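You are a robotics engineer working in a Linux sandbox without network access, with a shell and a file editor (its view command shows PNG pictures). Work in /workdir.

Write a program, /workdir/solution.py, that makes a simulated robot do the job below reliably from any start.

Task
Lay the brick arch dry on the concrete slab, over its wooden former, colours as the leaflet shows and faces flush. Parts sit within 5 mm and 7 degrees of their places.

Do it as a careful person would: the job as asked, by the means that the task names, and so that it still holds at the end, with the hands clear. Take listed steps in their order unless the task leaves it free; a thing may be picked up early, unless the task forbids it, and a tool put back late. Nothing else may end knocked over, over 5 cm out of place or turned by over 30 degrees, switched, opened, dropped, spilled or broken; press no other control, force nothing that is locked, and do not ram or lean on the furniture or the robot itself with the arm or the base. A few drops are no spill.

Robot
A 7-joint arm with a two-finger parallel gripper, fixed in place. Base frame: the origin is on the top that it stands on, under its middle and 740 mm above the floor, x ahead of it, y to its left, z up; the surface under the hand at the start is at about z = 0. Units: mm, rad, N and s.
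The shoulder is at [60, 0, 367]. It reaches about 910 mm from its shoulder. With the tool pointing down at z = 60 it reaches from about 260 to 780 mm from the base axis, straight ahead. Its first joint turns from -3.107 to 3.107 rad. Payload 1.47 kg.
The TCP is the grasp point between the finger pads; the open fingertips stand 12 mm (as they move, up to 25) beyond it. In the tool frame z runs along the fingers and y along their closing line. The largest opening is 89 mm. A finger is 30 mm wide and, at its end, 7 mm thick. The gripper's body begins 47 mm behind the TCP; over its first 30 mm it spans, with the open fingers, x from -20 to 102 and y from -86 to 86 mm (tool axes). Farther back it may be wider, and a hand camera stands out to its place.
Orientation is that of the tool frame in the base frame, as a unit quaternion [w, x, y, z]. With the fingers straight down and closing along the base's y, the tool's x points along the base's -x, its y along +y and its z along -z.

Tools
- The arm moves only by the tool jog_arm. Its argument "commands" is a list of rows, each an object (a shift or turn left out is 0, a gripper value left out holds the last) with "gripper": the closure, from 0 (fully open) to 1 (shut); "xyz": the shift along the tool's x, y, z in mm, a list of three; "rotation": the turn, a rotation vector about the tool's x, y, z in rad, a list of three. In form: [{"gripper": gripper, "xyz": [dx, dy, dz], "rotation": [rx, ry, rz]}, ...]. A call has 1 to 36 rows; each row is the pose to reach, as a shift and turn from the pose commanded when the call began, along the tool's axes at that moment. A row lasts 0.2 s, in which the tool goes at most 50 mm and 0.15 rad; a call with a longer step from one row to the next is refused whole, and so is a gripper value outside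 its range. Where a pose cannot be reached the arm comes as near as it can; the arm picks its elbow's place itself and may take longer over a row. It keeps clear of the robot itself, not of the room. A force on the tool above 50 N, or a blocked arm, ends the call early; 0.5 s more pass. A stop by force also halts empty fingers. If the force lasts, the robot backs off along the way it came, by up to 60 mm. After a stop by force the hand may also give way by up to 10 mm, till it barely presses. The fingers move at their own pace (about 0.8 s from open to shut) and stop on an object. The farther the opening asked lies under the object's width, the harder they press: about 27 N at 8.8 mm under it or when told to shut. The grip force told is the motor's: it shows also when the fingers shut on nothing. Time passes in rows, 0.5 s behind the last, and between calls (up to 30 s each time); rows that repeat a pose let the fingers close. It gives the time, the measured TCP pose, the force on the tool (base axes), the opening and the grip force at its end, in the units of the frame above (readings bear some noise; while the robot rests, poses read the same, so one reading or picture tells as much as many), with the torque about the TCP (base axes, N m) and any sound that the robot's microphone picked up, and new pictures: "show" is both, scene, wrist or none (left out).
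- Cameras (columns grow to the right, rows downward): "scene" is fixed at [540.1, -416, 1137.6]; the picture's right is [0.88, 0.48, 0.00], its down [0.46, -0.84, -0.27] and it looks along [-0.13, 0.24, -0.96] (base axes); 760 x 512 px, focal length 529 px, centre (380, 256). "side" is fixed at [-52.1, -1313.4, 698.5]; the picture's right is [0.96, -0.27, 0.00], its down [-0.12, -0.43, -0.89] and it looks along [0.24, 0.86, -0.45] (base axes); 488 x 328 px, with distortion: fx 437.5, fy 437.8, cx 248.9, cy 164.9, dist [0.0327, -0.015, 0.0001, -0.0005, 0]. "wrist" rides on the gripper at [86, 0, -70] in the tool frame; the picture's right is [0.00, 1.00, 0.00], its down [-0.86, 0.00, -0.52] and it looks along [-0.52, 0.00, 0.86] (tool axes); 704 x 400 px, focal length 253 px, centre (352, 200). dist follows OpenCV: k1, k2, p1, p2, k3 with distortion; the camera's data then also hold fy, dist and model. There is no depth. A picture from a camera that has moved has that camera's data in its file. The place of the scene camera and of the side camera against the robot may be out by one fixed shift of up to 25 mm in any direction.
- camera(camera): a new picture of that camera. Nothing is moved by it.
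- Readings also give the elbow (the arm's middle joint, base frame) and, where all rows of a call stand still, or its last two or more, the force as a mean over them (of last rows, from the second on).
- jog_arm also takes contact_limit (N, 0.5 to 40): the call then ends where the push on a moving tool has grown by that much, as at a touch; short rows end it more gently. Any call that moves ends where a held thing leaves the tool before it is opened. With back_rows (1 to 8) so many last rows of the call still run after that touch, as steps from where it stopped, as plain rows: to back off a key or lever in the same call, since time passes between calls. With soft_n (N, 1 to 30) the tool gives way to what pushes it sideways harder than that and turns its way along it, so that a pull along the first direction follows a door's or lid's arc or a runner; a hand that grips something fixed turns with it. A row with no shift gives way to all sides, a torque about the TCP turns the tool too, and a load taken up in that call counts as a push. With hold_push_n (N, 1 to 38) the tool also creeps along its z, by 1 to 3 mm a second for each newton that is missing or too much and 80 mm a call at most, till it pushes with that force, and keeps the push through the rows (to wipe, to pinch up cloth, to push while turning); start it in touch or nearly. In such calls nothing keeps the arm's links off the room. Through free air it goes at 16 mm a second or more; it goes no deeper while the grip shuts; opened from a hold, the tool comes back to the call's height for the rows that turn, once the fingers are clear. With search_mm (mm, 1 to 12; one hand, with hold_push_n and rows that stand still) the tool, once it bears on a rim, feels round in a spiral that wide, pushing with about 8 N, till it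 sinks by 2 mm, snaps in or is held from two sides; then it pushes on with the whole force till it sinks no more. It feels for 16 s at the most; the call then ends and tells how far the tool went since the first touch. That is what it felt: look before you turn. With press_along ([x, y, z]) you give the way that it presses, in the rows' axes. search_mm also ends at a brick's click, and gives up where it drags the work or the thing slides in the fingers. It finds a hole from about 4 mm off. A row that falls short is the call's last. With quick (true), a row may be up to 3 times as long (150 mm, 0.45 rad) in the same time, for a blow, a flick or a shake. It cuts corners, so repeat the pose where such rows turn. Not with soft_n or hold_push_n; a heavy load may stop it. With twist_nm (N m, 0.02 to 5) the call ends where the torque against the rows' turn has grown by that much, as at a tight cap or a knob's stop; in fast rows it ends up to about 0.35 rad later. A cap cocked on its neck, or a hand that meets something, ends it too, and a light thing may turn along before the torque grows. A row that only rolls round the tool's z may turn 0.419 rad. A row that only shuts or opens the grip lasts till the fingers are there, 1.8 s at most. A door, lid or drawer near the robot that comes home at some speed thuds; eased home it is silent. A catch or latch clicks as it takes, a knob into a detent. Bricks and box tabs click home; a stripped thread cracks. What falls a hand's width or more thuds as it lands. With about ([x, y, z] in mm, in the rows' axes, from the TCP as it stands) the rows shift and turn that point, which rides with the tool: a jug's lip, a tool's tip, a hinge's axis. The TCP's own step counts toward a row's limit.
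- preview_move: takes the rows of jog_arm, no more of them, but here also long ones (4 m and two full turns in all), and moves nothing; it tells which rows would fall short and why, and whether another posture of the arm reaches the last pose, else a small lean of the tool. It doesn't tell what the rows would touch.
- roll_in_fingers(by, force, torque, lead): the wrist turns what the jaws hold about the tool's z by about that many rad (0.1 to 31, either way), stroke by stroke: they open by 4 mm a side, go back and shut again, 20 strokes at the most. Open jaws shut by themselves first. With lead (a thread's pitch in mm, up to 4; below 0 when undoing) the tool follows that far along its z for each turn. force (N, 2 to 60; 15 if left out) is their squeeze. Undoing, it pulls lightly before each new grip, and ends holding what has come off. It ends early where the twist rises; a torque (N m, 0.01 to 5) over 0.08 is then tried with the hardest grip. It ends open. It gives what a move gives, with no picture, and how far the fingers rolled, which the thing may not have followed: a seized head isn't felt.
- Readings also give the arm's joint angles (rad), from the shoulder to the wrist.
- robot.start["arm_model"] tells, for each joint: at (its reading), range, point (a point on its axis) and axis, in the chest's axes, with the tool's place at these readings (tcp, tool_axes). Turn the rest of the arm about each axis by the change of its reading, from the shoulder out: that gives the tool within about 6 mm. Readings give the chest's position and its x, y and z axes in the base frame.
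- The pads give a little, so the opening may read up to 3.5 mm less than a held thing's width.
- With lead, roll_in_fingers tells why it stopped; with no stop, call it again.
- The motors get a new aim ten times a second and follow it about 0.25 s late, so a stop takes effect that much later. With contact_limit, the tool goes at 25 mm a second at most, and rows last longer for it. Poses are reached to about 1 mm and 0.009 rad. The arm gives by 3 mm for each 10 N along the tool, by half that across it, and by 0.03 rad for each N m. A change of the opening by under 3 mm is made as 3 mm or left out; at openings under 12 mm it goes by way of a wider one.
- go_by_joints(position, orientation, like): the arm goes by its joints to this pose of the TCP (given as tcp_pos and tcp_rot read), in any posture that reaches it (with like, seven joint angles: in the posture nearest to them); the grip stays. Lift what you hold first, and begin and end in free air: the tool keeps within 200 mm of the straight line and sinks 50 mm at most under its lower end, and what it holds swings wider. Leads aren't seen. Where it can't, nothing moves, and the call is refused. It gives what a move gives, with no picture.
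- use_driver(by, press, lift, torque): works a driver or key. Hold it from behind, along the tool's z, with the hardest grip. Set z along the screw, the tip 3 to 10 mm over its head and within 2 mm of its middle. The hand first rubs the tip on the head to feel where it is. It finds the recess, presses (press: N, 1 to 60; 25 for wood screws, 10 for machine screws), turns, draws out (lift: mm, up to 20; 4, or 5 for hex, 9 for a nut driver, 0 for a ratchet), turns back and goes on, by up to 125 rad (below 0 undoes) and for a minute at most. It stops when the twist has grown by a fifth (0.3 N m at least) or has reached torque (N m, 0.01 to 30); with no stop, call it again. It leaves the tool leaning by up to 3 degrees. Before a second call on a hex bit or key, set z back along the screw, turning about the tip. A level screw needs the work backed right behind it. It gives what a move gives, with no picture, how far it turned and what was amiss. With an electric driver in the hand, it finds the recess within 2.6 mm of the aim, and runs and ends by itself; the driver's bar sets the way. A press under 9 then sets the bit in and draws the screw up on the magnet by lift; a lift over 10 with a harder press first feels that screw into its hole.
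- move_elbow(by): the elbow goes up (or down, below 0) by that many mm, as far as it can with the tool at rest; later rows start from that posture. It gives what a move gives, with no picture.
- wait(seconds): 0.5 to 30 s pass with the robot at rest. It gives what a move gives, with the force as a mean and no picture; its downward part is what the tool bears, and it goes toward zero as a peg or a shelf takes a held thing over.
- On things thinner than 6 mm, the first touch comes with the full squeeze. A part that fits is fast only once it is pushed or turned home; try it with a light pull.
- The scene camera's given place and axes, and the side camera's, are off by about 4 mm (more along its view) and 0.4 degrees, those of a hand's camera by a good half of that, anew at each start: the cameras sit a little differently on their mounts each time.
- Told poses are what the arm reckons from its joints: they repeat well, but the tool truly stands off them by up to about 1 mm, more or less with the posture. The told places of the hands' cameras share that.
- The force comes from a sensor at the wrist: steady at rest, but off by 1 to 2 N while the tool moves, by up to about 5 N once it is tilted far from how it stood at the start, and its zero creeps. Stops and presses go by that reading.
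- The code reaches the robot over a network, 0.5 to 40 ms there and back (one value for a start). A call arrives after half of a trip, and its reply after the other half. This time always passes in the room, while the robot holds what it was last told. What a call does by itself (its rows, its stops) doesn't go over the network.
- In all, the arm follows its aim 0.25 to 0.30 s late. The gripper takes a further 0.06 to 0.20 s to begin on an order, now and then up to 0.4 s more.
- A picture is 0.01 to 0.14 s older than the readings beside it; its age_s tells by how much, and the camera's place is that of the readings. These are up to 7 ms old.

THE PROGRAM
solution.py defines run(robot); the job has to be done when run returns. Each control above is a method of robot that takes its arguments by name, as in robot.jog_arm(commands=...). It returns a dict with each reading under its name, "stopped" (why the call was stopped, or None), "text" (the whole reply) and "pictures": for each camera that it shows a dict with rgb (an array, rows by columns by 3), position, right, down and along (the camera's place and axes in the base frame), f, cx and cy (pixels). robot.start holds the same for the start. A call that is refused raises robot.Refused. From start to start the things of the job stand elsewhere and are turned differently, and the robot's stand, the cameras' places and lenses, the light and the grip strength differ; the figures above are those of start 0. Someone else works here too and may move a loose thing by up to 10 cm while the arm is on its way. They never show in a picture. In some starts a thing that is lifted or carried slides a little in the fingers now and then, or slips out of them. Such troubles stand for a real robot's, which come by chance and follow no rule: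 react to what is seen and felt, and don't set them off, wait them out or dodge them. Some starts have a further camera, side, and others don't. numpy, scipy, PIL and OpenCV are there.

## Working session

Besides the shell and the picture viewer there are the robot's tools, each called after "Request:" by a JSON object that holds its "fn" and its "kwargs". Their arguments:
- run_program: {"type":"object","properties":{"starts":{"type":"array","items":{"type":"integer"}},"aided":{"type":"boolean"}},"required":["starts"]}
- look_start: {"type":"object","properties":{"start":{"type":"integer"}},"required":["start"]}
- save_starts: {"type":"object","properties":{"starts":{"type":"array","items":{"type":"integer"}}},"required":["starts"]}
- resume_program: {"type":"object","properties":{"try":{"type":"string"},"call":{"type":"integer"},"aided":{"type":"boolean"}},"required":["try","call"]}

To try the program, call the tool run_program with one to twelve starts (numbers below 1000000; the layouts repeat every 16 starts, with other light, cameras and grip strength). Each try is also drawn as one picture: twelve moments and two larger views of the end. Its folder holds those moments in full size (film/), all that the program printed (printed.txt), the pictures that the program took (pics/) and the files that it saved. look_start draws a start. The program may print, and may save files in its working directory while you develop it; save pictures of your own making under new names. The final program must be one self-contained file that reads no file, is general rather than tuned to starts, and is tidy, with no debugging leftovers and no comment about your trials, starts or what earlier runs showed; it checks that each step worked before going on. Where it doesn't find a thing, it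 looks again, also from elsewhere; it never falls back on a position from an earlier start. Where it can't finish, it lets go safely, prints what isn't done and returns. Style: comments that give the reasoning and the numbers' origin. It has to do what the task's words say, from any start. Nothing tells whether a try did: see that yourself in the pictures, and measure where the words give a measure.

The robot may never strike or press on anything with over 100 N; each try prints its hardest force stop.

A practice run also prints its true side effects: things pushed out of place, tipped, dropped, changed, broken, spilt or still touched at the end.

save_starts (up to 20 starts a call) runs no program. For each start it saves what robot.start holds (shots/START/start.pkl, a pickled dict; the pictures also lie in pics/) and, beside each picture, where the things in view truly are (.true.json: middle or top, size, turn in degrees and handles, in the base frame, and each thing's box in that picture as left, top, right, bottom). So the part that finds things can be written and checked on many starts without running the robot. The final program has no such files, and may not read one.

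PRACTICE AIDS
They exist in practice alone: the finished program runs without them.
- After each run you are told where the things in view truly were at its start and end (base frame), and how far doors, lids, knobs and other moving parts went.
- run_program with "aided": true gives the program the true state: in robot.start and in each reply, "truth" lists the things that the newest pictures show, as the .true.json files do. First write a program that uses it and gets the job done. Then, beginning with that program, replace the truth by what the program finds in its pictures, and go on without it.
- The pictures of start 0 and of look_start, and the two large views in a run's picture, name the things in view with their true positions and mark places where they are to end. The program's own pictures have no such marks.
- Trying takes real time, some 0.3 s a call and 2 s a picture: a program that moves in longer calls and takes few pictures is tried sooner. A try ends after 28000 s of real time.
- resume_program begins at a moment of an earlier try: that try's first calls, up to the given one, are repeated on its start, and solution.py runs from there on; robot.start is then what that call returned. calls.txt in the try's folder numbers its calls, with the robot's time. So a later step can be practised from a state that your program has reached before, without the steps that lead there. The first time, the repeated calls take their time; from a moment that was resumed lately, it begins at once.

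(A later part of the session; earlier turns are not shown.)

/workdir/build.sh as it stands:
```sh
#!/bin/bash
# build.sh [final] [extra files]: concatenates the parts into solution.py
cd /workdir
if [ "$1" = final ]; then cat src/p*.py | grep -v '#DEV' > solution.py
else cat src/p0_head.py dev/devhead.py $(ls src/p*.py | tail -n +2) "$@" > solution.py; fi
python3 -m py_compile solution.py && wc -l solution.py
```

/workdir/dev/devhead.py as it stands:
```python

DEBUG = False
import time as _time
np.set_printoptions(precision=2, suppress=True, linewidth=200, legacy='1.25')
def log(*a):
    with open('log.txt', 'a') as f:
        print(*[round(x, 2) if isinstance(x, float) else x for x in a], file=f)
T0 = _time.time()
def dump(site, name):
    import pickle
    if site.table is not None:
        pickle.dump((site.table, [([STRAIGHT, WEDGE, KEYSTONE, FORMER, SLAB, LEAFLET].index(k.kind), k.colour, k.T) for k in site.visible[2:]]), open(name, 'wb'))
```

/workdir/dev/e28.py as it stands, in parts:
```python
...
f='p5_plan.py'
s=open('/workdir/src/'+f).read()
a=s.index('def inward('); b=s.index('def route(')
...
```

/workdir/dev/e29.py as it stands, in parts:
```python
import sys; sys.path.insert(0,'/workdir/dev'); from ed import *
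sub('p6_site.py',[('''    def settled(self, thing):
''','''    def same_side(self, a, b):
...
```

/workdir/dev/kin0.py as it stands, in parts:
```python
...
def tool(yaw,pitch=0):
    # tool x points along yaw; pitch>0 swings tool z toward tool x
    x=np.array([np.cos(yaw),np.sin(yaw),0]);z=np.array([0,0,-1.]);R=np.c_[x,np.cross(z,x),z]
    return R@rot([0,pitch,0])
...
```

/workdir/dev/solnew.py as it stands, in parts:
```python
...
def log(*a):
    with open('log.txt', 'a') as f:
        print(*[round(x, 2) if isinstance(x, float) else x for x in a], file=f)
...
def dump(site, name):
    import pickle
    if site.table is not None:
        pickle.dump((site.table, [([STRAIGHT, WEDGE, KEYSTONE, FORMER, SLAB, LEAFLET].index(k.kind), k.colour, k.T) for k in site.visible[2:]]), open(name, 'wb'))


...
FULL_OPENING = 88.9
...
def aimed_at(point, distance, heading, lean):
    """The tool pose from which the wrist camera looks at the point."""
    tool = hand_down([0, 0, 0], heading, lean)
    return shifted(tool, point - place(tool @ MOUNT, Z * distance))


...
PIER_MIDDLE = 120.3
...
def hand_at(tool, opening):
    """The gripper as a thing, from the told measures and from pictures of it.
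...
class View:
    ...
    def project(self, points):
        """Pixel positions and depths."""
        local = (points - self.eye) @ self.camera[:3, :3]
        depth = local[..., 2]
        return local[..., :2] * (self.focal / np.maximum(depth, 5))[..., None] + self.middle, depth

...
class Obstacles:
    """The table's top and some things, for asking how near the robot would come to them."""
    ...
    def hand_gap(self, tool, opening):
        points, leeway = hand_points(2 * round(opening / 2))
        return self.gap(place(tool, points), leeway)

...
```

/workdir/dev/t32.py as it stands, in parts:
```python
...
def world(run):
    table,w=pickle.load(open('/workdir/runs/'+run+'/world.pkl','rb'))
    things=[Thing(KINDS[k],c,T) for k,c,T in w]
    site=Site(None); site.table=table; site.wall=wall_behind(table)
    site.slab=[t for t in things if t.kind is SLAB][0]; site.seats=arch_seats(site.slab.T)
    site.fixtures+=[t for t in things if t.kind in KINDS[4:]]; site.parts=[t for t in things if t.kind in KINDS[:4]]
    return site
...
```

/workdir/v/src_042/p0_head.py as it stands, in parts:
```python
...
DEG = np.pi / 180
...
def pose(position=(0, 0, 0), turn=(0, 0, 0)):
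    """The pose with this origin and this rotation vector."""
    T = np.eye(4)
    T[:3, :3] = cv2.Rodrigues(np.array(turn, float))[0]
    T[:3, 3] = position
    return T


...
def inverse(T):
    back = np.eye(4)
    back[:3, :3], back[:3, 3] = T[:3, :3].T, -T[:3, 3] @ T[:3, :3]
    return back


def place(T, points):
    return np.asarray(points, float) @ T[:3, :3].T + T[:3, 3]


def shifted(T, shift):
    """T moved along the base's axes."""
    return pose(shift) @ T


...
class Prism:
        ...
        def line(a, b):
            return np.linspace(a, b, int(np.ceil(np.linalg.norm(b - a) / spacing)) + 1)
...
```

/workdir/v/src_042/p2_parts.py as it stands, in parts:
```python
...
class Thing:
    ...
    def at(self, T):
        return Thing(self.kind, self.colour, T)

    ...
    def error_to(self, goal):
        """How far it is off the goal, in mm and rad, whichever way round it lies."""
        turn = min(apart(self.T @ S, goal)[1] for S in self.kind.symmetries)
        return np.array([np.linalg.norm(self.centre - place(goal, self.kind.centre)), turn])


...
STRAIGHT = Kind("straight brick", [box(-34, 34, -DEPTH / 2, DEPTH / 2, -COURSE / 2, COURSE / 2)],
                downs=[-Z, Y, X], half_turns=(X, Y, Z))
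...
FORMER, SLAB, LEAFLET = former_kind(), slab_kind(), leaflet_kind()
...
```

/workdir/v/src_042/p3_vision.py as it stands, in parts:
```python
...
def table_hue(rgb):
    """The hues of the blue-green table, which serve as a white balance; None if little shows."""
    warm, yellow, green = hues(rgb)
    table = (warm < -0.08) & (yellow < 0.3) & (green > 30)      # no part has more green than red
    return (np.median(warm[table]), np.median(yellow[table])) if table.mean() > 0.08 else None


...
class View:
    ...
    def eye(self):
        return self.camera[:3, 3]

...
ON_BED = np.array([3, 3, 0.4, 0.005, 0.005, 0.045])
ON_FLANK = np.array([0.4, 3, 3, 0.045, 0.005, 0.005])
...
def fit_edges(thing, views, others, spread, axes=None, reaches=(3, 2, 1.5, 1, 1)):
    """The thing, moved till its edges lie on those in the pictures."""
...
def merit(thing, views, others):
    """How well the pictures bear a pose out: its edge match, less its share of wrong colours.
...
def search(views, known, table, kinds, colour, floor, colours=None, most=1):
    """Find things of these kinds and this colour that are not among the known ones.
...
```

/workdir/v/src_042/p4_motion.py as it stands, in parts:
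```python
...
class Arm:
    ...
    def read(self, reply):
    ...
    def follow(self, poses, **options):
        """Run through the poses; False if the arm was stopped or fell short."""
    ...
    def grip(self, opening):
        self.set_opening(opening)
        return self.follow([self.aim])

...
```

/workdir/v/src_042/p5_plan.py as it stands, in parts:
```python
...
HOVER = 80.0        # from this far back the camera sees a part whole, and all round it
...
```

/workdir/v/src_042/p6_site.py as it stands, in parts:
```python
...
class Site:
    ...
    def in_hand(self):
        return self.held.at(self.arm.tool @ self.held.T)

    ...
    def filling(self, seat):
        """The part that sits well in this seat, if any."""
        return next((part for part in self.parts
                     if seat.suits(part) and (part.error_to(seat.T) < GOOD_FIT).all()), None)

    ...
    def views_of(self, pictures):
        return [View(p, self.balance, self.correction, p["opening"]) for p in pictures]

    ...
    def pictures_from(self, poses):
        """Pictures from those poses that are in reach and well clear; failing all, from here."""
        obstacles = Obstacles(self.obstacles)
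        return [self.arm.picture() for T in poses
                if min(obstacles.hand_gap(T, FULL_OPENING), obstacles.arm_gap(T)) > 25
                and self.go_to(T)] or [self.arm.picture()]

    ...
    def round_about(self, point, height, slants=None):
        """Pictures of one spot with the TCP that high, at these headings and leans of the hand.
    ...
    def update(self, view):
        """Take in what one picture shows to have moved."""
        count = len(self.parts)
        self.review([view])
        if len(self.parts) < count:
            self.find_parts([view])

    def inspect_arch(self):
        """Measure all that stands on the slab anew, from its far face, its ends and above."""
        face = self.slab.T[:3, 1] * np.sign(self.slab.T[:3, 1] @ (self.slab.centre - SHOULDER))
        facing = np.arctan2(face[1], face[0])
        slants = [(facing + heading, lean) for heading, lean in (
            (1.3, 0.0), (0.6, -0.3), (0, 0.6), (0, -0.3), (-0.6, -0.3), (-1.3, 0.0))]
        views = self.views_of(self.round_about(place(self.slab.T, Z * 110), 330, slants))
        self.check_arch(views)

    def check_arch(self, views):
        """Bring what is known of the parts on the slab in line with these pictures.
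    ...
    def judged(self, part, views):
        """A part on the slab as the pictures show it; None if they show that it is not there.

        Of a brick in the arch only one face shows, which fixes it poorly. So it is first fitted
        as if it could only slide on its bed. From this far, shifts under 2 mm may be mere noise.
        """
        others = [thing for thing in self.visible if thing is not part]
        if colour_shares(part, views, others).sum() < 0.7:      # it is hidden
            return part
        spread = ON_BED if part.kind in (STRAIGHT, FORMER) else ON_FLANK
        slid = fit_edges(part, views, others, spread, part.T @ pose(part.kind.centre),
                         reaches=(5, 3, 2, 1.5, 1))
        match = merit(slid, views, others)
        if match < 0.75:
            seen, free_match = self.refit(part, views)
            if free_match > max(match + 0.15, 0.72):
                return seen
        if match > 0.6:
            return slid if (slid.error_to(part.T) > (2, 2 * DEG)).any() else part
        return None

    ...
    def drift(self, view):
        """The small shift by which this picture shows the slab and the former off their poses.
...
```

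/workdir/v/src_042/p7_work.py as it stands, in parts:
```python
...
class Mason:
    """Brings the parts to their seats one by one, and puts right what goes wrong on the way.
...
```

```bash
cd /workdir && cat > dev/t62.py <<'EOF'
# the arches of run 043 (bricks left off their seats) as an offline test set
import sys,re,glob,os; sys.path.insert(0,'/workdir/dev'); from t46 import *
np.set_printoptions(precision=1,suppress=True,linewidth=200)
TRUE={1696:[(446,15,67),(273,-159,97),(277,-154,132),(310,-123,200)],
1697:[(296,-12,97),(307,-21,67),(307,238,67)],
1699:[(516,86,67),(518,93,97),(513,87,37),(345,-86,132),(360,-70,168),(379,-52,199),(483,65,202)],
1611:[(306,327,37),(305,325,67),(312,286,202)],
1707:[(297,211,239)],
1708:[(306,-1,37),(308,-7,67),(307,242,67),(304,232,97),(310,186,202),(310,151,222)],
500:[(494,52,202)],
509:[(345,-87,37),(341,-87,97),(517,94,37),(495,51,202),(402,-20,223)],
1510:[(310,-11,37),(300,-12,67),(298,-11,97),(306,233,97),(316,33,202),(300,151,222)],
1519:[(281,-150,67),(459,26,67),(274,-159,97),(445,24,97),(444,20,132),(370,-74,239)]}
def nums(s): return np.array([float(x) for x in s.split()])
def load(start):
    run=f'043_start{start}'; d='/workdir/runs/'+run; log=open(d+'/log.txt').read()
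    site=world(run); m=re.search(r'slab2 .*?mount \[(.*?)\] \[(.*?)\]',log); site.correction=pose(nums(m[1]),nums(m[2])/1000)
    fs=sorted(glob.glob(d+'/pics/*_wrist.png'),key=lambda f:int(os.path.basename(f).split('_')[0]))
    site.balance=np.median([h for h in (table_hue(pic(f,88.8)['rgb']) for f in fs[1:13]) if h],0)
    site.parts=[Thing(s.kind,s.colour,s.T) for s in site.seats]
    views=site.views_of([pic(f,88.8) for f in fs[-14:-1]])
    truth=np.zeros((16,3)); inj={}
    for k,dd,t in re.findall(r'INJECT (\d+) \[(.*?)\] (\S+)',log): inj[int(k)]=(nums(dd),float(t))
    for p in TRUE[start]:
        k=min(range(1,16),key=lambda k:np.linalg.norm(site.seats[k].T[:3,3]-p)); truth[k]=place(inverse(site.seats[k].T),np.array(p)-[0,0,22-site.slab.T[2,3]])
    return site,views,truth,inj
if __name__=='__main__':
    for start in TRUE:
        site,views,truth,inj=load(start); print(start)
        for k in range(16):
            if truth[k].any() or k in inj: print('  ',k,truth[k],round(np.linalg.norm(truth[k]),1),inj.get(k))
    site,views,truth,inj=load(1696)
    ims=[v.rgb[:,:,::-1].astype(np.uint8) for v in views[:3]+views[3:4]+views[6:8]+views[9:10]+views[11:13]]
    cv2.imwrite('/workdir/v/a.png',np.vstack([np.hstack(ims[k:k+3]) for k in (0,3,6)]))
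EOF
python3 dev/t62.py solnew
```

```text
1696
   4 [-5.3 -0.1 -0. ] 5.3 (array([-5.4,  1. ,  0. ]), 0.0)
   5 [10.   0.3  0.1] 10.0 (array([ 7.8, -0.3,  0. ]), 0.0)
   7 [ 1.8 -0.4  7.5] 7.8 (array([0. , 0. , 6.2]), 0.0)
   11 [3.7 1.  0. ] 3.8 None
1697
   3 [ 7.9 -1.2  0. ] 8.0 (array([ 6.3, -0.8,  0. ]), 0.0)
   4 [10.5  1.2 -0. ] 10.5 (array([8.4, 1. , 0. ]), 0.0)
   6 [ 1.5 -9.8 -0. ] 9.9 (array([ 0., -9.,  0.]), 0.0)
   10 [0. 0. 0.] 0.0 (array([0. , 0. , 4.5]), 0.0)
1699
   1 [-7.   3.7  0. ] 7.9 (array([-6.9,  2.8,  0. ]), 0.0)
   3 [-5.6  0.8 -0. ] 5.6 (array([-5.5,  0.2,  0. ]), 0.0)
   5 [0.8 4.3 0. ] 4.3 (array([0. , 4.5, 0. ]), 0.0)
   8 [ 2.5 -0.1 11.4] 11.6 (array([0. , 0. , 9.1]), 0.0)
   10 [ 4.4 -0.7  1.7] 4.8 None
   11 [0.8 9.1 0.2] 9.1 (array([0., 9., 0.]), 0.0)
   12 [ 5.2  0.  -0.1] 5.2 None
1611
   1 [-2.2  0.   0. ] 2.2 (array([-5.,  0.,  0.]), 0.0)
   3 [-4.2  1.   0. ] 4.3 (array([-6.1,  0. ,  0. ]), 0.0)
   11 [ 1.2 -6.   0.5] 6.2 (array([ 0., -6.,  0.]), 0.0)
1707
   15 [ 1.   8.6 -0. ] 8.7 (array([0., 9., 0.]), 0.0)
1708
   2 [-10.1   0.4  -0. ] 10.1 (array([-9.3,  0. ,  0. ]), 0.0)
   3 [12.5 -1.3  0. ] 12.6 (array([10.9, -1.7,  0. ]), 0.0)
   4 [-4.1  2.5 -0. ] 4.8 (array([-6. ,  2.8,  0. ]), 0.0)
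   5 [2.5 1.6 0. ] 3.0 (array([0., 0., 0.]), 10.6)
   11 [ 1.  -4.6  0.3] 4.8 (array([ 0., -4.,  0.]), 0.0)
   13 [ 1.6 -4.7 -0.3] 5.0 (array([ 0. , -4.3,  0. ]), 0.0)
500
   11 [ 0.4 -6.7 -0.1] 6.7 (array([ 0. , -6.3,  0. ]), 0.0)
509
   1 [6.9 0.  0.1] 6.9 (array([7.7, 0. , 0. ]), 0.0)
   2 [ 2.1  6.9 -0.1] 7.2 (array([0. , 6.3, 0. ]), 0.0)
   5 [ 9.7 -2.8  0.1] 10.1 (array([ 9.4, -2.4,  0. ]), 0.0)
   12 [ 0.8 -8.   0.1] 8.1 (array([ 0., -9.,  0.]), 0.0)
   13 [-0.9 -7.3 -0.2] 7.4 (array([ 0. , -6.9,  0. ]), 0.0)
1510
   2 [0.9 4.3 0. ] 4.4 (array([0. , 5.7, 0. ]), 0.0)
   4 [ 1.9 -5.7  0. ] 6.0 (array([ 0. , -4.9,  0. ]), 0.0)
   5 [ 2.5 -0.4 -0. ] 2.6 (array([0., 0., 0.]), 10.48)
   6 [ 0.9 -7.7  0. ] 7.7 (array([ 0. , -7.7,  0. ]), 0.0)
   10 [0. 0. 0.] 0.0 (array([0. , 0. , 9.1]), 0.0)
   12 [ 1.2 10.3  0.5] 10.4 (array([0., 9., 0.]), 0.0)
   13 [ 0.8  5.7 -0.7] 5.7 (array([0. , 6.7, 0. ]), 0.0)
1519
   3 [12.9 -1.1 -0. ] 12.9 (array([10.5, -1.4,  0. ]), 0.0)
   4 [-3.2 -0.3  0. ] 3.2 (array([-4.3,  0. ,  0. ]), 0.0)
   5 [ 1.6  7.3 -0. ] 7.5 (array([0. , 7.5, 0. ]), 0.0)
   6 [8.1 1.2 0. ] 8.2 (array([6.6, 1.3, 0. ]), 0.0)
   7 [0.9 5.2 2. ] 5.6 (array([0. , 5.2, 0. ]), 0.0)
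   9 [0. 0. 0.] 0.0 (array([0. , 0. , 7.9]), 0.0)
   15 [-0.4 -9.1 -0. ] 9.1 (array([ 0., -9.,  0.]), 0.0)
```

View /workdir/v/a.png

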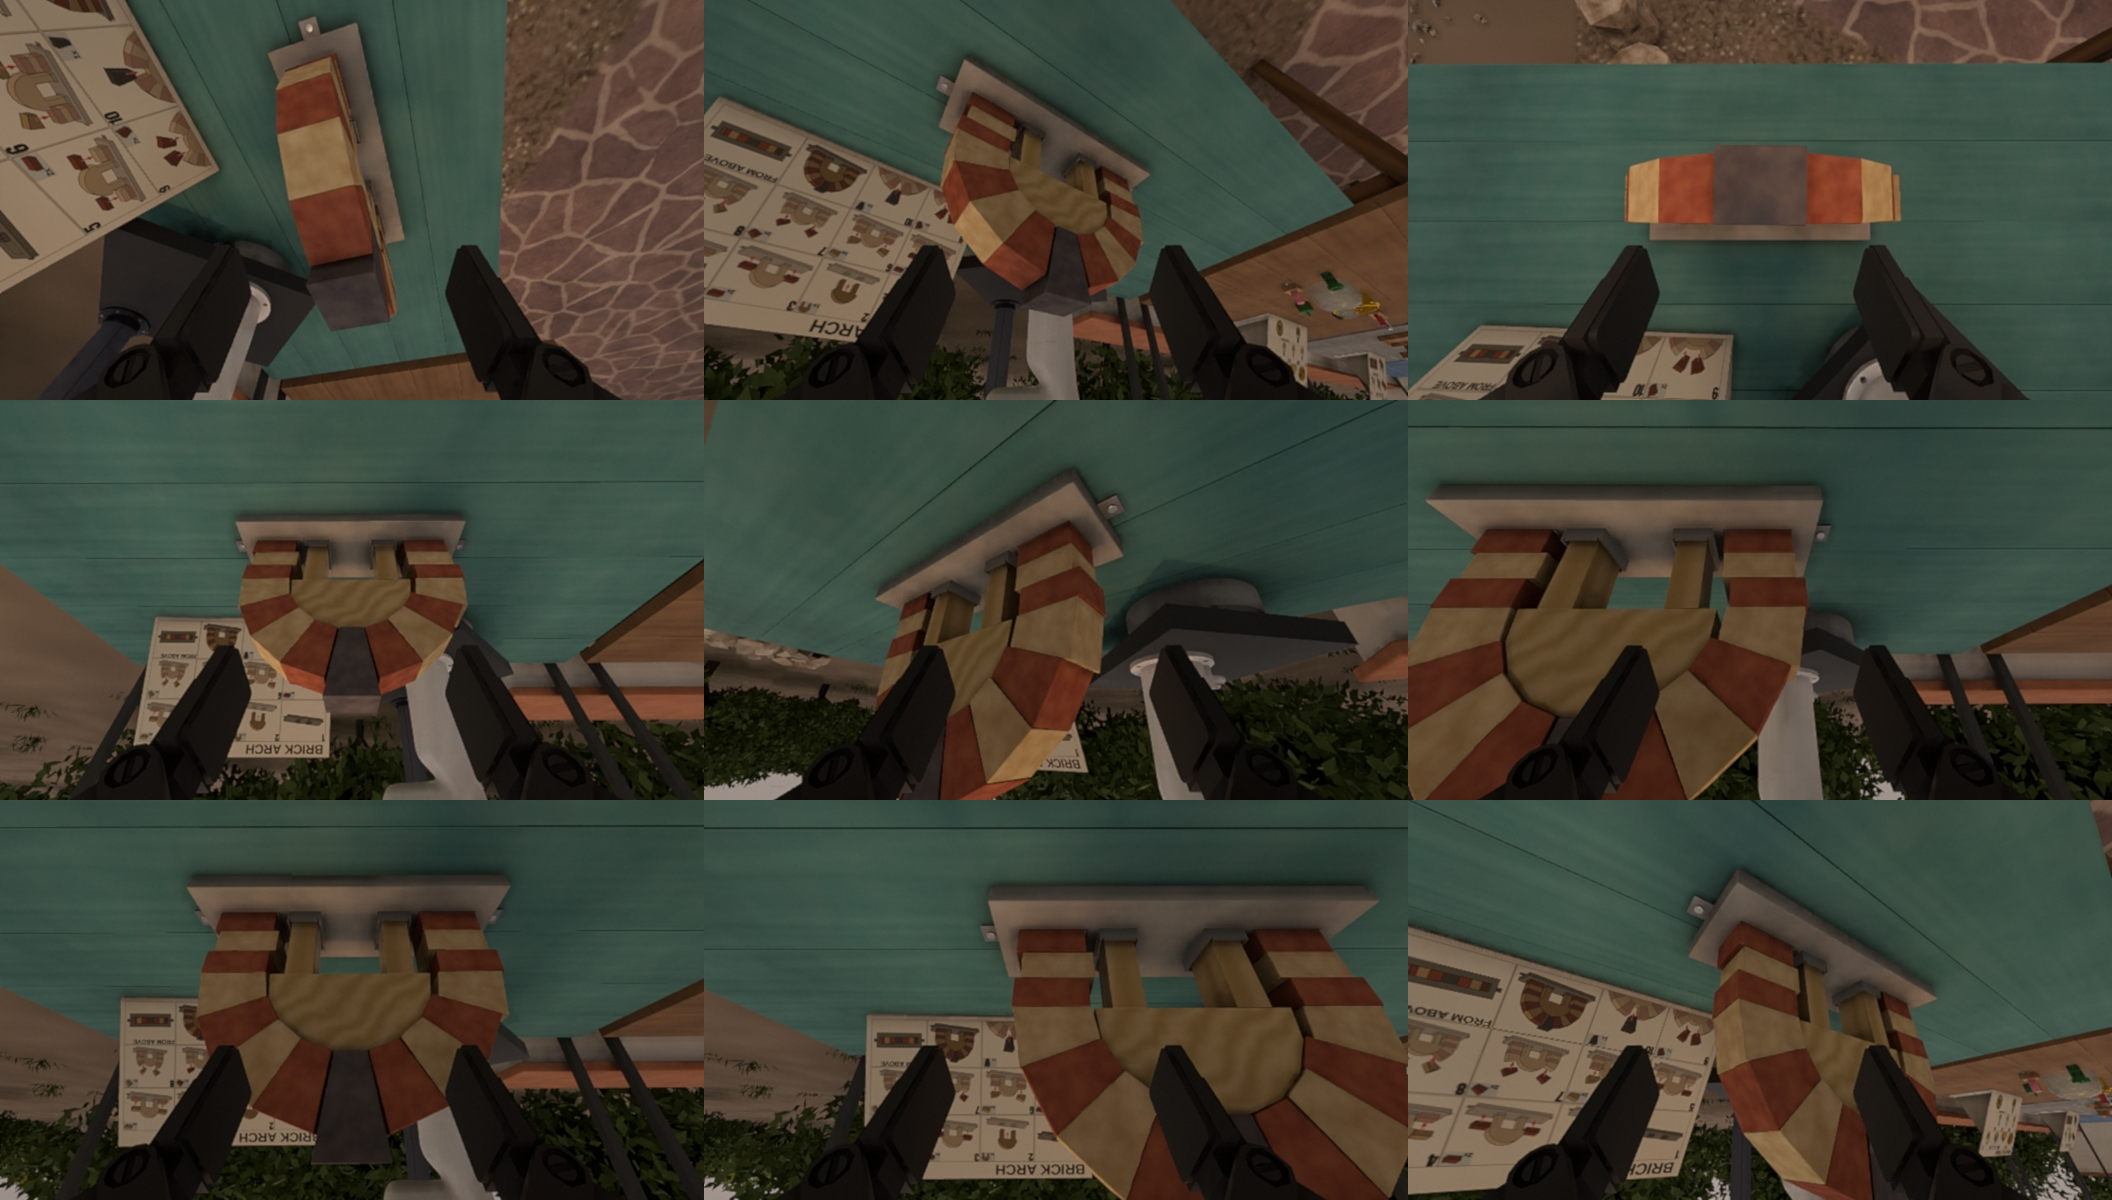

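```bash
cd /workdir && cat > dev/t63.py <<'EOF'
import sys; sys.path.insert(0,'/workdir/dev'); from t62 import *
from multiprocessing import Pool
SETS={'high':range(6),'all':range(13),'mix':[0,2,5,6,7,9,11,12]}
def old(site,views):
    return [site.judged(p,views) for p in site.parts]
def one(a):
    start,name,fn=a
    site,views,truth,inj=load(start); views=[views[k] for k in SETS[name]]
    for v in views: v.camera=inverse(site.drift(v))@v.camera
    t=time.process_time(); seen=fn(site,views); t=time.process_time()-t
    rows=[]
    for k,(s,seat) in enumerate(zip(seen,site.seats)):
        est=None if s is None else place(inverse(seat.T),s.centre)-seat.kind.centre
        turn=None if s is None else s.error_to(seat.T)[1]/DEG
        tt=inj.get(k,(0,0))[1]
        rows.append((start,k,truth[k],tt,est,turn,t))
    return rows
def report(name,fn,verbose=True):
    with Pool(2) as p: rows=sum(p.map(one,[(s,name,fn) for s in TRUE]),[])
    miss=hit=fa=gone=0; errs=[]
    for start,k,tr,tt,est,turn,t in rows:
        bad=np.linalg.norm(tr)>5 or tt>7; fine=np.linalg.norm(tr)<3 and not tt
        flag=est is None or np.linalg.norm(est)>3.8 or turn>5.5
        gone+=est is None
        if est is not None and tr.any(): errs.append(np.linalg.norm(est-tr))
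        hit+=bad and flag; miss+=bad and not flag; fa+=fine and flag
        if verbose and (bad and not flag or fine and flag or est is None or (tr.any() and np.linalg.norm(est-tr)>3)): print('  ','MISS' if bad and not flag else 'FALSE' if fine and flag else 'gone' if est is None else 'off',start,k,tr,tt,'est',est,turn and round(turn,1))
    print(name,fn.__name__,'hit',hit,'miss',miss,'false',fa,'gone',gone,'err med/90/max',np.percentile(errs,[50,90,100]),'time',round(max(r[-1] for r in rows),1),flush=True)
    return rows
if __name__=='__main__':
    for name in SETS: report(name,old)
EOF
time python3 dev/t63.py solnew
```

```text
   MISS 1696 4 [-5.3 -0.1 -0. ] 0.0 est [0. 0. 0.] 0.0
   off 1696 5 [10.   0.3  0.1] 0.0 est [ 6.3 -0.7  0.4] 0.3
   MISS 1696 7 [ 1.8 -0.4  7.5] 0.0 est [-0.  0. -0.] 0.0
   MISS 1697 3 [ 7.9 -1.2  0. ] 0.0 est [0. 0. 0.] 0.0
   MISS 1697 4 [10.5  1.2 -0. ] 0.0 est [0. 0. 0.] 0.0
   off 1697 6 [ 1.5 -9.8 -0. ] 0.0 est [-3.1 -9.1 -6.3] 6.9
   MISS 1699 1 [-7.   3.7  0. ] 0.0 est [0. 0. 0.] 0.0
   MISS 1699 3 [-5.6  0.8 -0. ] 0.0 est [0. 0. 0.] 0.0
   off 1699 5 [0.8 4.3 0. ] 0.0 est [0. 0. 0.] 0.0
   MISS 1699 8 [ 2.5 -0.1 11.4] 0.0 est [0.1 0.2 2.5] 0.3
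   MISS 1699 12 [ 5.2  0.  -0.1] 0 est [2.9 0.5 1.1] 0.4
   off 1611 3 [-4.2  1.   0. ] 0.0 est [0. 0. 0.] 0.0
   MISS 1708 2 [-10.1   0.4  -0. ] 0.0 est [-3.2  1.2 -0.2] 0.3
   MISS 1708 5 [2.5 1.6 0. ] 10.6 est [0. 0. 0.] 0.0
   MISS 509 1 [6.9 0.  0.1] 0.0 est [2.1 0.3 0.1] 0.5
   off 509 2 [ 2.1  6.9 -0.1] 0.0 est [ 2.   8.4 -3.1] 2.2
   MISS 1510 5 [ 2.5 -0.4 -0. ] 10.48 est [0. 0. 0.] 0.0
   off 1510 6 [ 0.9 -7.7  0. ] 0.0 est [-0.  -1.4  5.5] 10.2
   MISS 1519 3 [12.9 -1.1 -0. ] 0.0 est [0. 0. 0.] 0.0
   MISS 1519 6 [8.1 1.2 0. ] 0.0 est [0. 0. 0.] 0.0
high old hit 18 miss 14 false 0 gone 0 err med/90/max [ 2.4  8.2 12.9] time 10.2
   MISS 1697 3 [ 7.9 -1.2  0. ] 0.0 est [0. 0. 0.] 0.0
   MISS 1697 4 [10.5  1.2 -0. ] 0.0 est [0. 0. 0.] 0.0
   MISS 1699 1 [-7.   3.7  0. ] 0.0 est [-3.6 -0.8  0.7] 1.2
   MISS 1708 2 [-10.1   0.4  -0. ] 0.0 est [-3.3  1.  -0.1] 0.7
   MISS 1708 5 [2.5 1.6 0. ] 10.6 est [0. 0. 0.] 0.0
   MISS 509 2 [ 2.1  6.9 -0.1] 0.0 est [0. 0. 0.] 0.0
   MISS 1510 5 [ 2.5 -0.4 -0. ] 10.48 est [0. 0. 0.] 0.0
   MISS 1510 6 [ 0.9 -7.7  0. ] 0.0 est [-0.6 -3.3 -1.4] 0.6
   MISS 1510 13 [ 0.8  5.7 -0.7] 0.0 est [0. 0. 0.] 0.0
   MISS 1519 6 [8.1 1.2 0. ] 0.0 est [0. 0. 0.] 0.0
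all old hit 22 miss 10 false 0 gone 0 err med/90/max [ 1.3  6.8 10.5] time 12.4
   MISS 1697 4 [10.5  1.2 -0. ] 0.0 est [0. 0. 0.] 0.0
   MISS 1699 1 [-7.   3.7  0. ] 0.0 est [-2.5  1.5  0.1] 0.2
   MISS 1708 2 [-10.1   0.4  -0. ] 0.0 est [-3.3  0.9 -0.2] 0.6
   MISS 1708 5 [2.5 1.6 0. ] 10.6 est [0. 0. 0.] 0.0
   MISS 509 2 [ 2.1  6.9 -0.1] 0.0 est [0. 0. 0.] 0.0
   MISS 1519 6 [8.1 1.2 0. ] 0.0 est [0. 0. 0.] 0.0
mix old hit 26 miss 6 false 0 gone 0 err med/90/max [ 1.3  4.7 10.5] time 10.4
real	2m5.996s
user	3m23.223s
sys	0m1.611s
```

```bash
cd /workdir && cat > dev/t64.py <<'EOF'
import sys; sys.path.insert(0,'/workdir/dev'); from t63 import *
def trials_of(site,part,views):
    others=[t for t in site.visible if t is not part]
    spread=ON_BED if part.kind in (STRAIGHT,FORMER) else ON_FLANK
    axes=part.T@pose(part.kind.centre); free=np.flatnonzero(spread>np.r_[1,1,1,.01,.01,.01])
    nudges=[np.zeros(6)]+[np.eye(6)[k]*spread[k]*n for k in free for n in ((-4,-2,2,4) if k<3 else (-3.5,3.5))]
    out=[]
    for n in nudges:
        A=axes@pose(n[:3],n[3:]); f=fit_edges(part.at(A@pose(-part.kind.centre)),views,others,spread,A,reaches=(3,2,1.5,1))
        out.append((merit(f,views,others),f))
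    return merit(part,views,others),out
def one2(a):
    start,name=a
    site,views,truth,inj=load(start); views=[views[k] for k in SETS[name]]
    for v in views: v.camera=inverse(site.drift(v))@v.camera
    rows=[]
    for k,part in enumerate(site.parts):
        m0,tr=trials_of(site,part,views); seat=site.seats[k]
        rows.append((start,k,truth[k],inj.get(k,(0,0))[1],m0,[(m,place(inverse(seat.T),f.centre)-seat.kind.centre,f.error_to(seat.T)[1]/DEG) for m,f in tr]))
    return rows
if __name__=='__main__':
    t=time.time()
    with Pool(2) as p: rows=sum(p.map(one2,[(s,sys.argv[2]) for s in TRUE]),[])
    pickle.dump(rows,open('/workdir/v/t64.pkl','wb')); print(time.time()-t)
    for start,k,tr,tt,m0,T in rows:
        b=max(T,key=lambda x:x[0])
        if tr.any() or np.linalg.norm(b[1])>3 or b[2]>3 or b[0]<.8: print(start,k,tr,tt,'| m0 %.2f first %.2f'%(m0,T[0][0]),T[0][1],'| best %.2f'%b[0],b[1],round(b[2],1))
    print('good: merit pct',np.percentile([r[5][0][0] for r in rows if not r[2].any()],[0,5,25,50,75])*100)
EOF
time python3 dev/t64.py solnew mix
```

```text
92.37887191772461
1696 4 [-5.3 -0.1 -0. ] 0.0 | m0 0.68 first 0.82 [-1.4  2.4 -0.6] | best 0.96 [-4.3  0.9  0.6] 0.0
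1696 5 [10.   0.3  0.1] 0.0 | m0 0.58 first 0.56 [ 4.5 -0.   0.7] | best 0.88 [ 8.7 -0.5  0.5] 0.3
1696 7 [ 1.8 -0.4  7.5] 0.0 | m0 0.53 first 0.60 [ 0.8 -0.1  1.9] | best 0.95 [ 0.6 -0.3  7. ] 0.6
1696 11 [3.7 1.  0. ] 0 | m0 0.43 first 0.93 [2.3 1.2 0.7] | best 0.94 [2.3 1.2 0.7] 0.6
1697 3 [ 7.9 -1.2  0. ] 0.0 | m0 0.76 first 0.72 [ 0.9 -1.3  0.4] | best 0.96 [ 8.4 -1.4  0.5] 0.2
1697 4 [10.5  1.2 -0. ] 0.0 | m0 0.73 first 0.70 [-1.5  1.   0.1] | best 0.96 [10.4  1.   0. ] 0.1
1697 6 [ 1.5 -9.8 -0. ] 0.0 | m0 0.70 first 0.67 [-0.8  0.7  0.2] | best 0.93 [ 0.9 -9.4  0.1] 0.4
1699 1 [-7.   3.7  0. ] 0.0 | m0 0.71 first 0.82 [-1.6  1.5  0.1] | best 0.89 [-7.2  1.7 -0.1] 0.1
1699 3 [-5.6  0.8 -0. ] 0.0 | m0 0.69 first 0.97 [-4.2  1.   0.5] | best 0.97 [-4.2  1.   0.5] 0.4
1699 5 [0.8 4.3 0. ] 0.0 | m0 0.76 first 0.85 [ 0.1  2.6 -0.5] | best 0.89 [ 0.1  2.7 -0.6] 1.3
1699 8 [ 2.5 -0.1 11.4] 0.0 | m0 0.63 first 0.59 [ 0.4 -0.4  1.8] | best 0.93 [ 0.9  0.2 11.2] 0.5
1699 10 [ 4.4 -0.7  1.7] 0 | m0 0.48 first 0.92 [3.2 0.1 1. ] | best 0.93 [3.2 0.2 1. ] 0.5
1699 11 [0.8 9.1 0.2] 0.0 | m0 0.67 first 0.70 [ 0.2 -0.   0.4] | best 0.95 [0.4 9.3 0.2] 0.5
1699 12 [ 5.2  0.  -0.1] 0 | m0 0.59 first 0.69 [-1.3  0.4  0.4] | best 0.70 [2.8 1.2 1.2] 1.8
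1611 1 [-2.2  0.   0. ] 0.0 | m0 0.77 first 0.86 [-3.3 -0.4  0.4] | best 0.91 [-2.3  0.  -0. ] 0.3
1611 3 [-4.2  1.   0. ] 0.0 | m0 0.71 first 0.74 [-0.6  0.6  0.3] | best 0.95 [-5.6  0.2  0.5] 0.2
1611 9 [0. 0. 0.] 0 | m0 0.77 first 0.80 [ 0.1 -0.9  0.1] | best 0.80 [ 0.1 -0.9  0.1] 0.2
1611 11 [ 1.2 -6.   0.5] 0.0 | m0 0.45 first 0.51 [-0.1 -2.7 -0.3] | best 0.96 [ 0.5 -6.6  0.3] 0.4
1707 15 [ 1.   8.6 -0. ] 0.0 | m0 0.38 first 0.47 [ 0.7 -2.6  0.7] | best 0.89 [0.8 7.8 0.8] 0.4
1708 2 [-10.1   0.4  -0. ] 0.0 | m0 0.69 first 0.79 [-1.9  0.7 -0.4] | best 0.96 [-9.8  0.6 -0.4] 0.4
1708 3 [12.5 -1.3  0. ] 0.0 | m0 0.66 first 0.68 [-1.3 -1.4  0.2] | best 0.98 [12.  -1.4  0.2] 0.2
1708 4 [-4.1  2.5 -0. ] 0.0 | m0 0.68 first 0.94 [-3.9  1.8  0. ] | best 0.94 [-3.9  1.8  0. ] 0.8
1708 5 [2.5 1.6 0. ] 10.6 | m0 0.76 first 0.70 [-0.3 -0.6  0.5] | best 0.89 [1.7 1.2 0.2] 10.3
1708 11 [ 1.  -4.6  0.3] 0.0 | m0 0.51 first 0.90 [ 0.5 -5.1  0.1] | best 0.90 [ 0.5 -5.2  0.1] 0.6
1708 13 [ 1.6 -4.7 -0.3] 0.0 | m0 0.60 first 0.95 [ 0.7 -5.   0.7] | best 0.96 [ 0.6 -4.9  0.8] 0.8
500 9 [0. 0. 0.] 0 | m0 0.74 first 0.74 [ 0.1 -0.7  0.5] | best 0.76 [ 0.1 -0.6  0.3] 0.3
500 11 [ 0.4 -6.7 -0.1] 0.0 | m0 0.40 first 0.43 [-0.3 -2.1  0.1] | best 0.87 [ 0.8 -7.1  0.3] 0.4
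509 1 [6.9 0.  0.1] 0.0 | m0 0.72 first 0.78 [1.7 0.4 0.5] | best 0.90 [ 6.8 -0.4 -0. ] 0.3
509 2 [ 2.1  6.9 -0.1] 0.0 | m0 0.83 first 0.82 [ 1.   0.3 -0.2] | best 0.95 [1.4 6.4 0.3] 0.2
509 5 [ 9.7 -2.8  0.1] 0.0 | m0 0.55 first 0.62 [-0.2 -0.7  0.6] | best 0.94 [ 9.7 -2.8 -0.4] 0.6
509 10 [0. 0. 0.] 0 | m0 0.74 first 0.78 [ 0.3  0.4 -0.1] | best 0.79 [ 0.3  0.6 -0.1] 0.5
509 12 [ 0.8 -8.   0.1] 0.0 | m0 0.41 first 0.45 [ 0.1 -0.1 -0.3] | best 0.90 [ 0.6 -9.   0.4] 0.5
509 13 [-0.9 -7.3 -0.2] 0.0 | m0 0.56 first 0.54 [0.5 0.4 0.9] | best 0.95 [-0.1 -6.7  1. ] 0.4
1510 2 [0.9 4.3 0. ] 0.0 | m0 0.60 first 0.94 [0.2 4.2 0.1] | best 0.94 [0.2 4.2 0.1] 0.3
1510 4 [ 1.9 -5.7  0. ] 0.0 | m0 0.52 first 0.92 [ 0.9 -5.3  0.4] | best 0.94 [ 0.8 -5.3  0.4] 0.4
1510 5 [ 2.5 -0.4 -0. ] 10.48 | m0 0.72 first 0.72 [ 0.  -0.1 -0.2] | best 0.86 [ 2.1 -0.7  0.1] 9.8
1510 6 [ 0.9 -7.7  0. ] 0.0 | m0 0.56 first 0.52 [-0.2 -0.9 -0.1] | best 0.88 [-0.3 -6.9 -0.8] 0.7
1510 10 [0. 0. 0.] 0.0 | m0 0.71 first 0.73 [0.6 0.1 0.5] | best 0.73 [0.6 0.1 0.5] 0.5
1510 12 [ 1.2 10.3  0.5] 0.0 | m0 0.42 first 0.48 [ 0.8  0.4 -0. ] | best 0.95 [ 0.7 10.2  0.5] 0.3
1510 13 [ 0.8  5.7 -0.7] 0.0 | m0 0.57 first 0.70 [ 0.8 -0.2  0.7] | best 0.92 [ 0.6  4.9 -0.3] 0.6
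1519 3 [12.9 -1.1 -0. ] 0.0 | m0 0.68 first 0.62 [-0.7 -0.9  0.2] | best 0.97 [12.3 -1.1  0.5] 0.5
1519 4 [-3.2 -0.3  0. ] 0.0 | m0 0.72 first 0.92 [-3.  -1.   0.1] | best 0.93 [-2.9 -1.   0.1] 0.5
1519 5 [ 1.6  7.3 -0. ] 0.0 | m0 0.63 first 0.60 [ 0.3 -0.9  0.5] | best 0.90 [1.3 7.4 0.6] 0.5
1519 6 [8.1 1.2 0. ] 0.0 | m0 0.75 first 0.74 [-0.4 -0.   0.5] | best 0.92 [8.3 0.3 0.6] 0.6
1519 7 [0.9 5.2 2. ] 0.0 | m0 0.61 first 0.84 [1.2 3.5 1.2] | best 0.95 [-0.5  5.1  1.5] 0.2
1519 15 [-0.4 -9.1 -0. ] 0.0 | m0 0.57 first 0.58 [-0.3 -0.3  0.8] | best 0.96 [-0.1 -9.9  1. ] 0.3
good: merit pct [72.9 85.8 91.3 94.2 96.3]
real	1m32.872s
user	2m34.320s
sys	0m0.632s
```

```bash
cd /workdir && cat > dev/t65.py <<'EOF'
import sys; sys.path.insert(0,'/workdir/dev'); from t64 import *
SETS.update({'low4':[0,2,5,6,9,12],'face':[0,2,3,5,7,11],'high+2':[0,1,2,3,4,5,7,11],'high+corner':[0,1,2,3,4,5,6,12]})
if __name__=='__main__':
  for name in sys.argv[2:]:
    with Pool(2) as p: rows=sum(p.map(one2,[(s,name) for s in TRUE]),[])
    pickle.dump(rows,open(f'/workdir/v/t65{name}.pkl','wb'))
    for margin in (.03,.06,.1):
        hit=miss=fa=0; errs=[]; notes=[]; low=0
        for start,k,tr,tt,m0,T in rows:
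            b=max(T,key=lambda x:x[0]); b=b if b[0]>T[0][0]+margin else T[0]
            bad=np.linalg.norm(tr)>5 or tt>7; fine=np.linalg.norm(tr)<3 and not tt
            flag=np.linalg.norm(b[1])>3.8 or b[2]>5.5
            hit+=bad and flag; miss+=bad and not flag; fa+=fine and flag; low+=b[0]<.75
            if bad and not flag or fine and flag: notes.append((start,k,'MISS' if bad else 'FALSE',round(b[0],2)))
            if tr.any(): errs.append(np.linalg.norm(b[1]-tr))
        print(name,margin,'hit',hit,'miss',miss,'false',fa,'low',low,np.percentile(errs,[50,90,100]),[(a,b,c,float(d)) for a,b,c,d in notes],flush=True)
EOF
time python3 dev/t65.py solnew high mix low4 face high+2
```

```text
high 0.03 hit 29 miss 3 false 0 low 3 [1.3 2.5 8.8] [(1699, 12, 'MISS', 0.93), (509, 1, 'MISS', 0.87), (1510, 5, 'MISS', 0.8)]
high 0.06 hit 28 miss 4 false 0 low 3 [1.3 2.6 8.8] [(1699, 3, 'MISS', 0.87), (1699, 12, 'MISS', 0.93), (509, 1, 'MISS', 0.87), (1510, 5, 'MISS', 0.8)]
high 0.1 hit 25 miss 7 false 0 low 4 [1.4 3.8 8.9] [(1699, 1, 'MISS', 0.75), (1699, 3, 'MISS', 0.87), (1699, 12, 'MISS', 0.93), (1708, 5, 'MISS', 0.79), (509, 1, 'MISS', 0.79), (1510, 5, 'MISS', 0.8), (1519, 6, 'MISS', 0.79)]
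mix 0.03 hit 31 miss 1 false 0 low 3 [0.9 1.7 6.5] [(1699, 12, 'MISS', 0.69)]
mix 0.06 hit 31 miss 1 false 0 low 3 [1.  1.7 6.5] [(1699, 12, 'MISS', 0.69)]
mix 0.1 hit 30 miss 2 false 0 low 3 [1.  1.7 6.5] [(1699, 1, 'MISS', 0.82), (1699, 12, 'MISS', 0.69)]
low4 0.03 hit 31 miss 1 false 0 low 0 [1.1 1.9 6.4] [(1699, 12, 'MISS', 0.78)]
low4 0.06 hit 31 miss 1 false 0 low 0 [1.1 1.9 6.4] [(1699, 12, 'MISS', 0.78)]
low4 0.1 hit 27 miss 5 false 0 low 0 [1.2 2.7 9.1] [(1699, 1, 'MISS', 0.81), (1699, 12, 'MISS', 0.78), (509, 2, 'MISS', 0.84), (1510, 5, 'MISS', 0.76), (1519, 6, 'MISS', 0.82)]
face 0.03 hit 30 miss 2 false 0 low 5 [1.  1.8 6.9] [(1699, 1, 'MISS', 0.84), (1699, 12, 'MISS', 0.67)]
face 0.06 hit 30 miss 2 false 0 low 5 [0.9 1.8 6.9] [(1699, 1, 'MISS', 0.84), (1699, 12, 'MISS', 0.67)]
face 0.1 hit 29 miss 3 false 0 low 5 [0.9 1.9 6.9] [(1696, 4, 'MISS', 0.87), (1699, 1, 'MISS', 0.84), (1699, 12, 'MISS', 0.67)]
high+2 0.03 hit 30 miss 2 false 0 low 3 [0.8 1.7 6.6] [(1699, 1, 'MISS', 0.82), (1699, 12, 'MISS', 0.85)]
high+2 0.06 hit 30 miss 2 false 0 low 3 [0.8 1.8 6.6] [(1699, 1, 'MISS', 0.82), (1699, 12, 'MISS', 0.85)]
high+2 0.1 hit 28 miss 4 false 0 low 3 [0.9 2.4 6.6] [(1696, 4, 'MISS', 0.88), (1699, 1, 'MISS', 0.82), (1699, 12, 'MISS', 0.85), (1510, 13, 'MISS', 0.84)]
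real	6m38.938s
user	10m53.915s
sys	0m2.766s
```

```bash
cd /workdir && cat > dev/e37.py <<'EOF'
def edit(f, *pairs):
    s = open('/workdir/src/' + f).read()
    for a, b in pairs:
        assert s.count(a) == 1, a
        s = s.replace(a, b)
    open('/workdir/src/' + f, 'w').write(s)
edit('p6_site.py', ('''        """Measure all that stands on the slab anew, from its far face, its ends and above."""
''', '''        """Measure all that stands on the slab anew, from its far face, its ends and above.

        From above the piers' bricks are only some 15 pixels high, so they are also seen from
        close by. The hand goes that low only once the tall former is known to be in its seat.
        """
'''), ('''        slants = [(facing + heading, lean) for heading, lean in (
            (1.3, 0.0), (0.6, -0.3), (0, 0.6), (0, -0.3), (-0.6, -0.3), (-1.3, 0.0))]
        views = self.views_of(self.round_about(place(self.slab.T, Z * 110), 330, slants))
        self.check_arch(views)
''', '''        low = [aimed_at(self.slab.T[:3, 3] + side * PIER_MIDDLE * np.cross(Z, face) + height * Z,
                        270, facing + 0.6 * side, -0.5)
               for side, height in ((-1, 70), (0, 110), (1, 70))]
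        pictures = self.pictures_from(low) if self.filling(self.seats[0]) else []
        slants = [(facing + heading, lean) for heading, lean in (
            (1.3, 0.0), (0.6, -0.3), (0, 0.6), (0, -0.3), (-0.6, -0.3), (-1.3, 0.0))]
        pictures += self.round_about(place(self.slab.T, Z * 110), 330, slants)
        self.check_arch(self.views_of(pictures))
'''), ('''        spread = ON_BED if part.kind in (STRAIGHT, FORMER) else ON_FLANK
        slid = fit_edges(part, views, others, spread, part.T @ pose(part.kind.centre),
                         reaches=(5, 3, 2, 1.5, 1))
        match = merit(slid, views, others)
        if match < 0.75:
''', '''        spread, ways = ((ON_BED, [0, 1, 5]) if part.kind in (STRAIGHT, FORMER) else
                        (ON_FLANK, [1, 2, 3]))

        def fit_from(nudge):
            axes = part.T @ pose(part.kind.centre + nudge[:3], nudge[3:])
            fitted = fit_edges(part.at(axes @ pose(-part.kind.centre)), views, others, spread, axes,
                               reaches=(3, 2, 1.5, 1))
            return fitted, merit(fitted, views, others)

        slid, match = fit_from(np.zeros(6))
        if match < 0.9:     # a fit clings to the joints, which stay put when a brick slides in them
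            trials = [fit_from(n * way) for way in np.diag(spread)[ways] for n in (-4, -2, 2, 4)]
            best = max(trials, key=lambda trial: trial[1])
            slid, match = best if best[1] > match + 0.05 else (slid, match)
        if match < 0.75:
'''))
EOF
python3 dev/e37.py && ./build.sh && cp solution.py dev/solnew.py && cp v/final_042.py solution.py && cat > dev/t66.py <<'EOF'
import sys; sys.path.insert(0,'/workdir/dev'); from t63 import *
SETS['new']=[6,9,12,0,1,2,3,4,5]
if __name__=='__main__':
    report('new',old)
    site,views,truth,inj=load(1696); O=Obstacles(site.seats); print([round(O.hand_gap(v.tool,FULL_OPENING)) for v in views],[round(place(hand_at(v.tool,88.8).T,hand_at(v.tool,88.8).kind.corners)[:,2].min()) for v in views])
    print([round(np.linalg.norm(np.subtract(*v.project(place(site.seats[3].T,[(0,25,15),(0,25,-15)]))[0]))) for v in views])
EOF
time python3 dev/t66.py solnew; ls -d runs/04[01]_* runs/038_* runs/037_* | wc -l
```

```text
2369 solution.py
   off 1699 5 [0.8 4.3 0. ] 0.0 est [0. 0. 0.] 0.0
   MISS 1699 12 [ 5.2  0.  -0.1] 0 est [3.6 0.3 0.6] 0.4
new old hit 31 miss 1 false 0 gone 0 err med/90/max [0.9 1.8 4.3] time 10.6
[40, 40, 40, 40, 40, 40, 40, 40, 40, 40, 40, 40, 40] [322, 320, 316, 320, 320, 323, 183, 179, 234, 234, 234, 179, 183]
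[11, 13, 7, 13, 12, 3, 24, 25, 20, 20, 21, 30, 20]
36
real	0m49.688s
user	1m19.796s
sys	0m0.665s
```

```bash
cd /workdir && sed -i 's/only some 15 pixels high, so they are also seen from/only some 10 pixels high, so they are also seen from/' src/p6_site.py && cat > dev/t67.py <<'EOF'
# false alarms of judged on the last inspection of good dev runs (high views only)
import sys; sys.path.insert(0,'/workdir/dev'); from t63 import *
def go(run):
    d='/workdir/runs/'+run; log=open(d+'/log.txt').read()
    if 'The arch is laid' not in open(d+'/printed.txt').read(): return run,None
    site=world(run); m=re.search(r'slab2 .*?mount \[(.*?)\] \[(.*?)\]',log) or re.search(r'slab .*?mount \[(.*?)\] \[(.*?)\]',log); site.correction=pose(nums(m[1]),nums(m[2])/1000)
    fs=sorted(glob.glob(d+'/pics/*_wrist.png'),key=lambda f:int(os.path.basename(f).split('_')[0]))
    site.balance=np.median([h for h in (table_hue(pic(f,88.8)['rgb']) for f in fs[1:13]) if h],0)
    site.parts=[Thing(s.kind,s.colour,s.T) for s in site.seats]
    views=site.views_of([pic(f,88.8) for f in fs[-6:]]); views=[v for v in views if v.tool[2,3]>325]
    for v in views: v.camera=inverse(site.drift(v))@v.camera
    seen=[site.judged(p,views) for p in site.parts]
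    return run,len(views),[(k,None if s is None else (s.error_to(seat.T)/[1,DEG]).round(1).tolist()) for k,(s,seat) in enumerate(zip(seen,site.seats)) if s is not site.parts[k]]
if __name__=='__main__':
    runs=[os.path.basename(os.path.dirname(f)) for p in sys.argv[2:] for f in sorted(glob.glob(f'/workdir/runs/{p}/world.pkl'))]
    with Pool(2) as p:
        for r in p.imap(go,runs): print(*r,flush=True)
EOF
time python3 dev/t67.py solnew '041_*' '040_*' '038_*' '037_*'
```

```text
041_start1515 6 []
041_start1533 6 [(8, [3.1, 0.7])]
041_start1611 6 [(2, [2.6, 0.1]), (4, [2.7, 0.2])]
041_start1612 6 []
041_start1613 6 []
041_start1614 6 []
041_start1615 6 [(2, [2.0, 0.4]), (4, [2.1, 0.2])]
041_start1696 6 []
041_start1697 6 []
041_start1698 6 []
041_start1699 6 []
041_start1700 6 []
038_start1515 6 []
038_start1516 6 [(1, [2.0, 0.2]), (5, [2.9, 0.7]), (8, [2.3, 0.4])]
038_start1517 6 []
038_start1518 6 []
038_start1519 6 []
038_start1523 6 [(6, [2.1, 1.1])]
038_start1524 6 []
038_start1527 6 []
038_start1528 6 []
038_start1531 6 [(4, [2.1, 0.2])]
038_start1533 6 [(6, [2.3, 0.8])]
038_start1535 6 [(1, [2.0, 0.3]), (3, [2.2, 0.2]), (7, [2.1, 0.2])]
037_start1450 6 [(11, [2.2, 0.5])]
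037_start1504 6 []
037_start1505 6 [(1, [2.2, 0.3]), (6, [2.3, 0.2])]
037_start1506 6 [(8, [2.2, 0.4])]
037_start1507 6 []
037_start1508 6 [(8, [3.0, 0.6])]
037_start1509 6 [(6, [2.0, 0.4]), (8, [3.1, 0.3])]
037_start1510 6 []
037_start1511 6 []
037_start1512 6 [(5, [1.2, 2.2])]
037_start1513 6 [(13, [2.1, 0.2])]
037_start1514 6 []
real	0m53.386s
user	1m42.955s
sys	0m0.842s
```

```bash
cd /workdir && cat > dev/inject4.py <<'EOF'


# practice only: leaves one brick off its seat, unknown to the program, which has to find and mend it
_run = run
def run(robot):
    rng = np.random.default_rng(int(abs(robot.start["tcp_pos"][0] * 10 + robot.start["tcp_pos"][1] * 1000)))
    let_go, todo = Mason.let_go, [int(rng.choice([1, 2, 3, 3, 4, 4, 5, 6, 7, 8, 10, 11, 13, 15]))]
    def bad_let_go(self, on_arch):
        arm, site = self.arm, self.site
        k = min(range(16), key=lambda k: site.in_hand.error_to(site.seats[k].T)[0]); seat = site.seats[k]
        if not on_arch or k not in todo: return let_go(self, on_arch)
        todo.clear()
        d, size, mode = np.zeros(3), rng.uniform(6, 11), rng.choice(3, p=[.55, .35, .1]); turn = 0
        if mode == 0 and k < 7: d[0] = size * (rng.choice([-1, 1]) if k < 5 else 1)
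        elif mode == 0 and k < 9: d[2] = size
        elif mode == 2 and k < 7: turn = rng.choice([-1, 1]) * rng.uniform(8, 11) * DEG
        else: d[1] = rng.choice([-1, 1]) * min(size, 9)
        log('  INJECT', k, d, turn / DEG); print('INJECT', k, d.round(1), round(turn / DEG))
        move = seat.T @ pose(d, Z * turn) @ inverse(seat.T); start = arm.aim; up = 2 * seat.way_out
        arm.follow([shifted(start, up)] * 2); arm.line(shifted(move @ start, up), 3, contact_limit=8); arm.line(shifted(arm.aim, -up), 1, contact_limit=4)
        site.parts.append(site.held.at(seat.T)); site.held = None
        arm.grip(self.width + 14); arm.line(arm.aim @ pose(-Z * HOVER), 20)
    Mason.let_go = bad_let_go
    _run(robot)
EOF
./build.sh dev/inject4.py
```

```text
2393 solution.py
```

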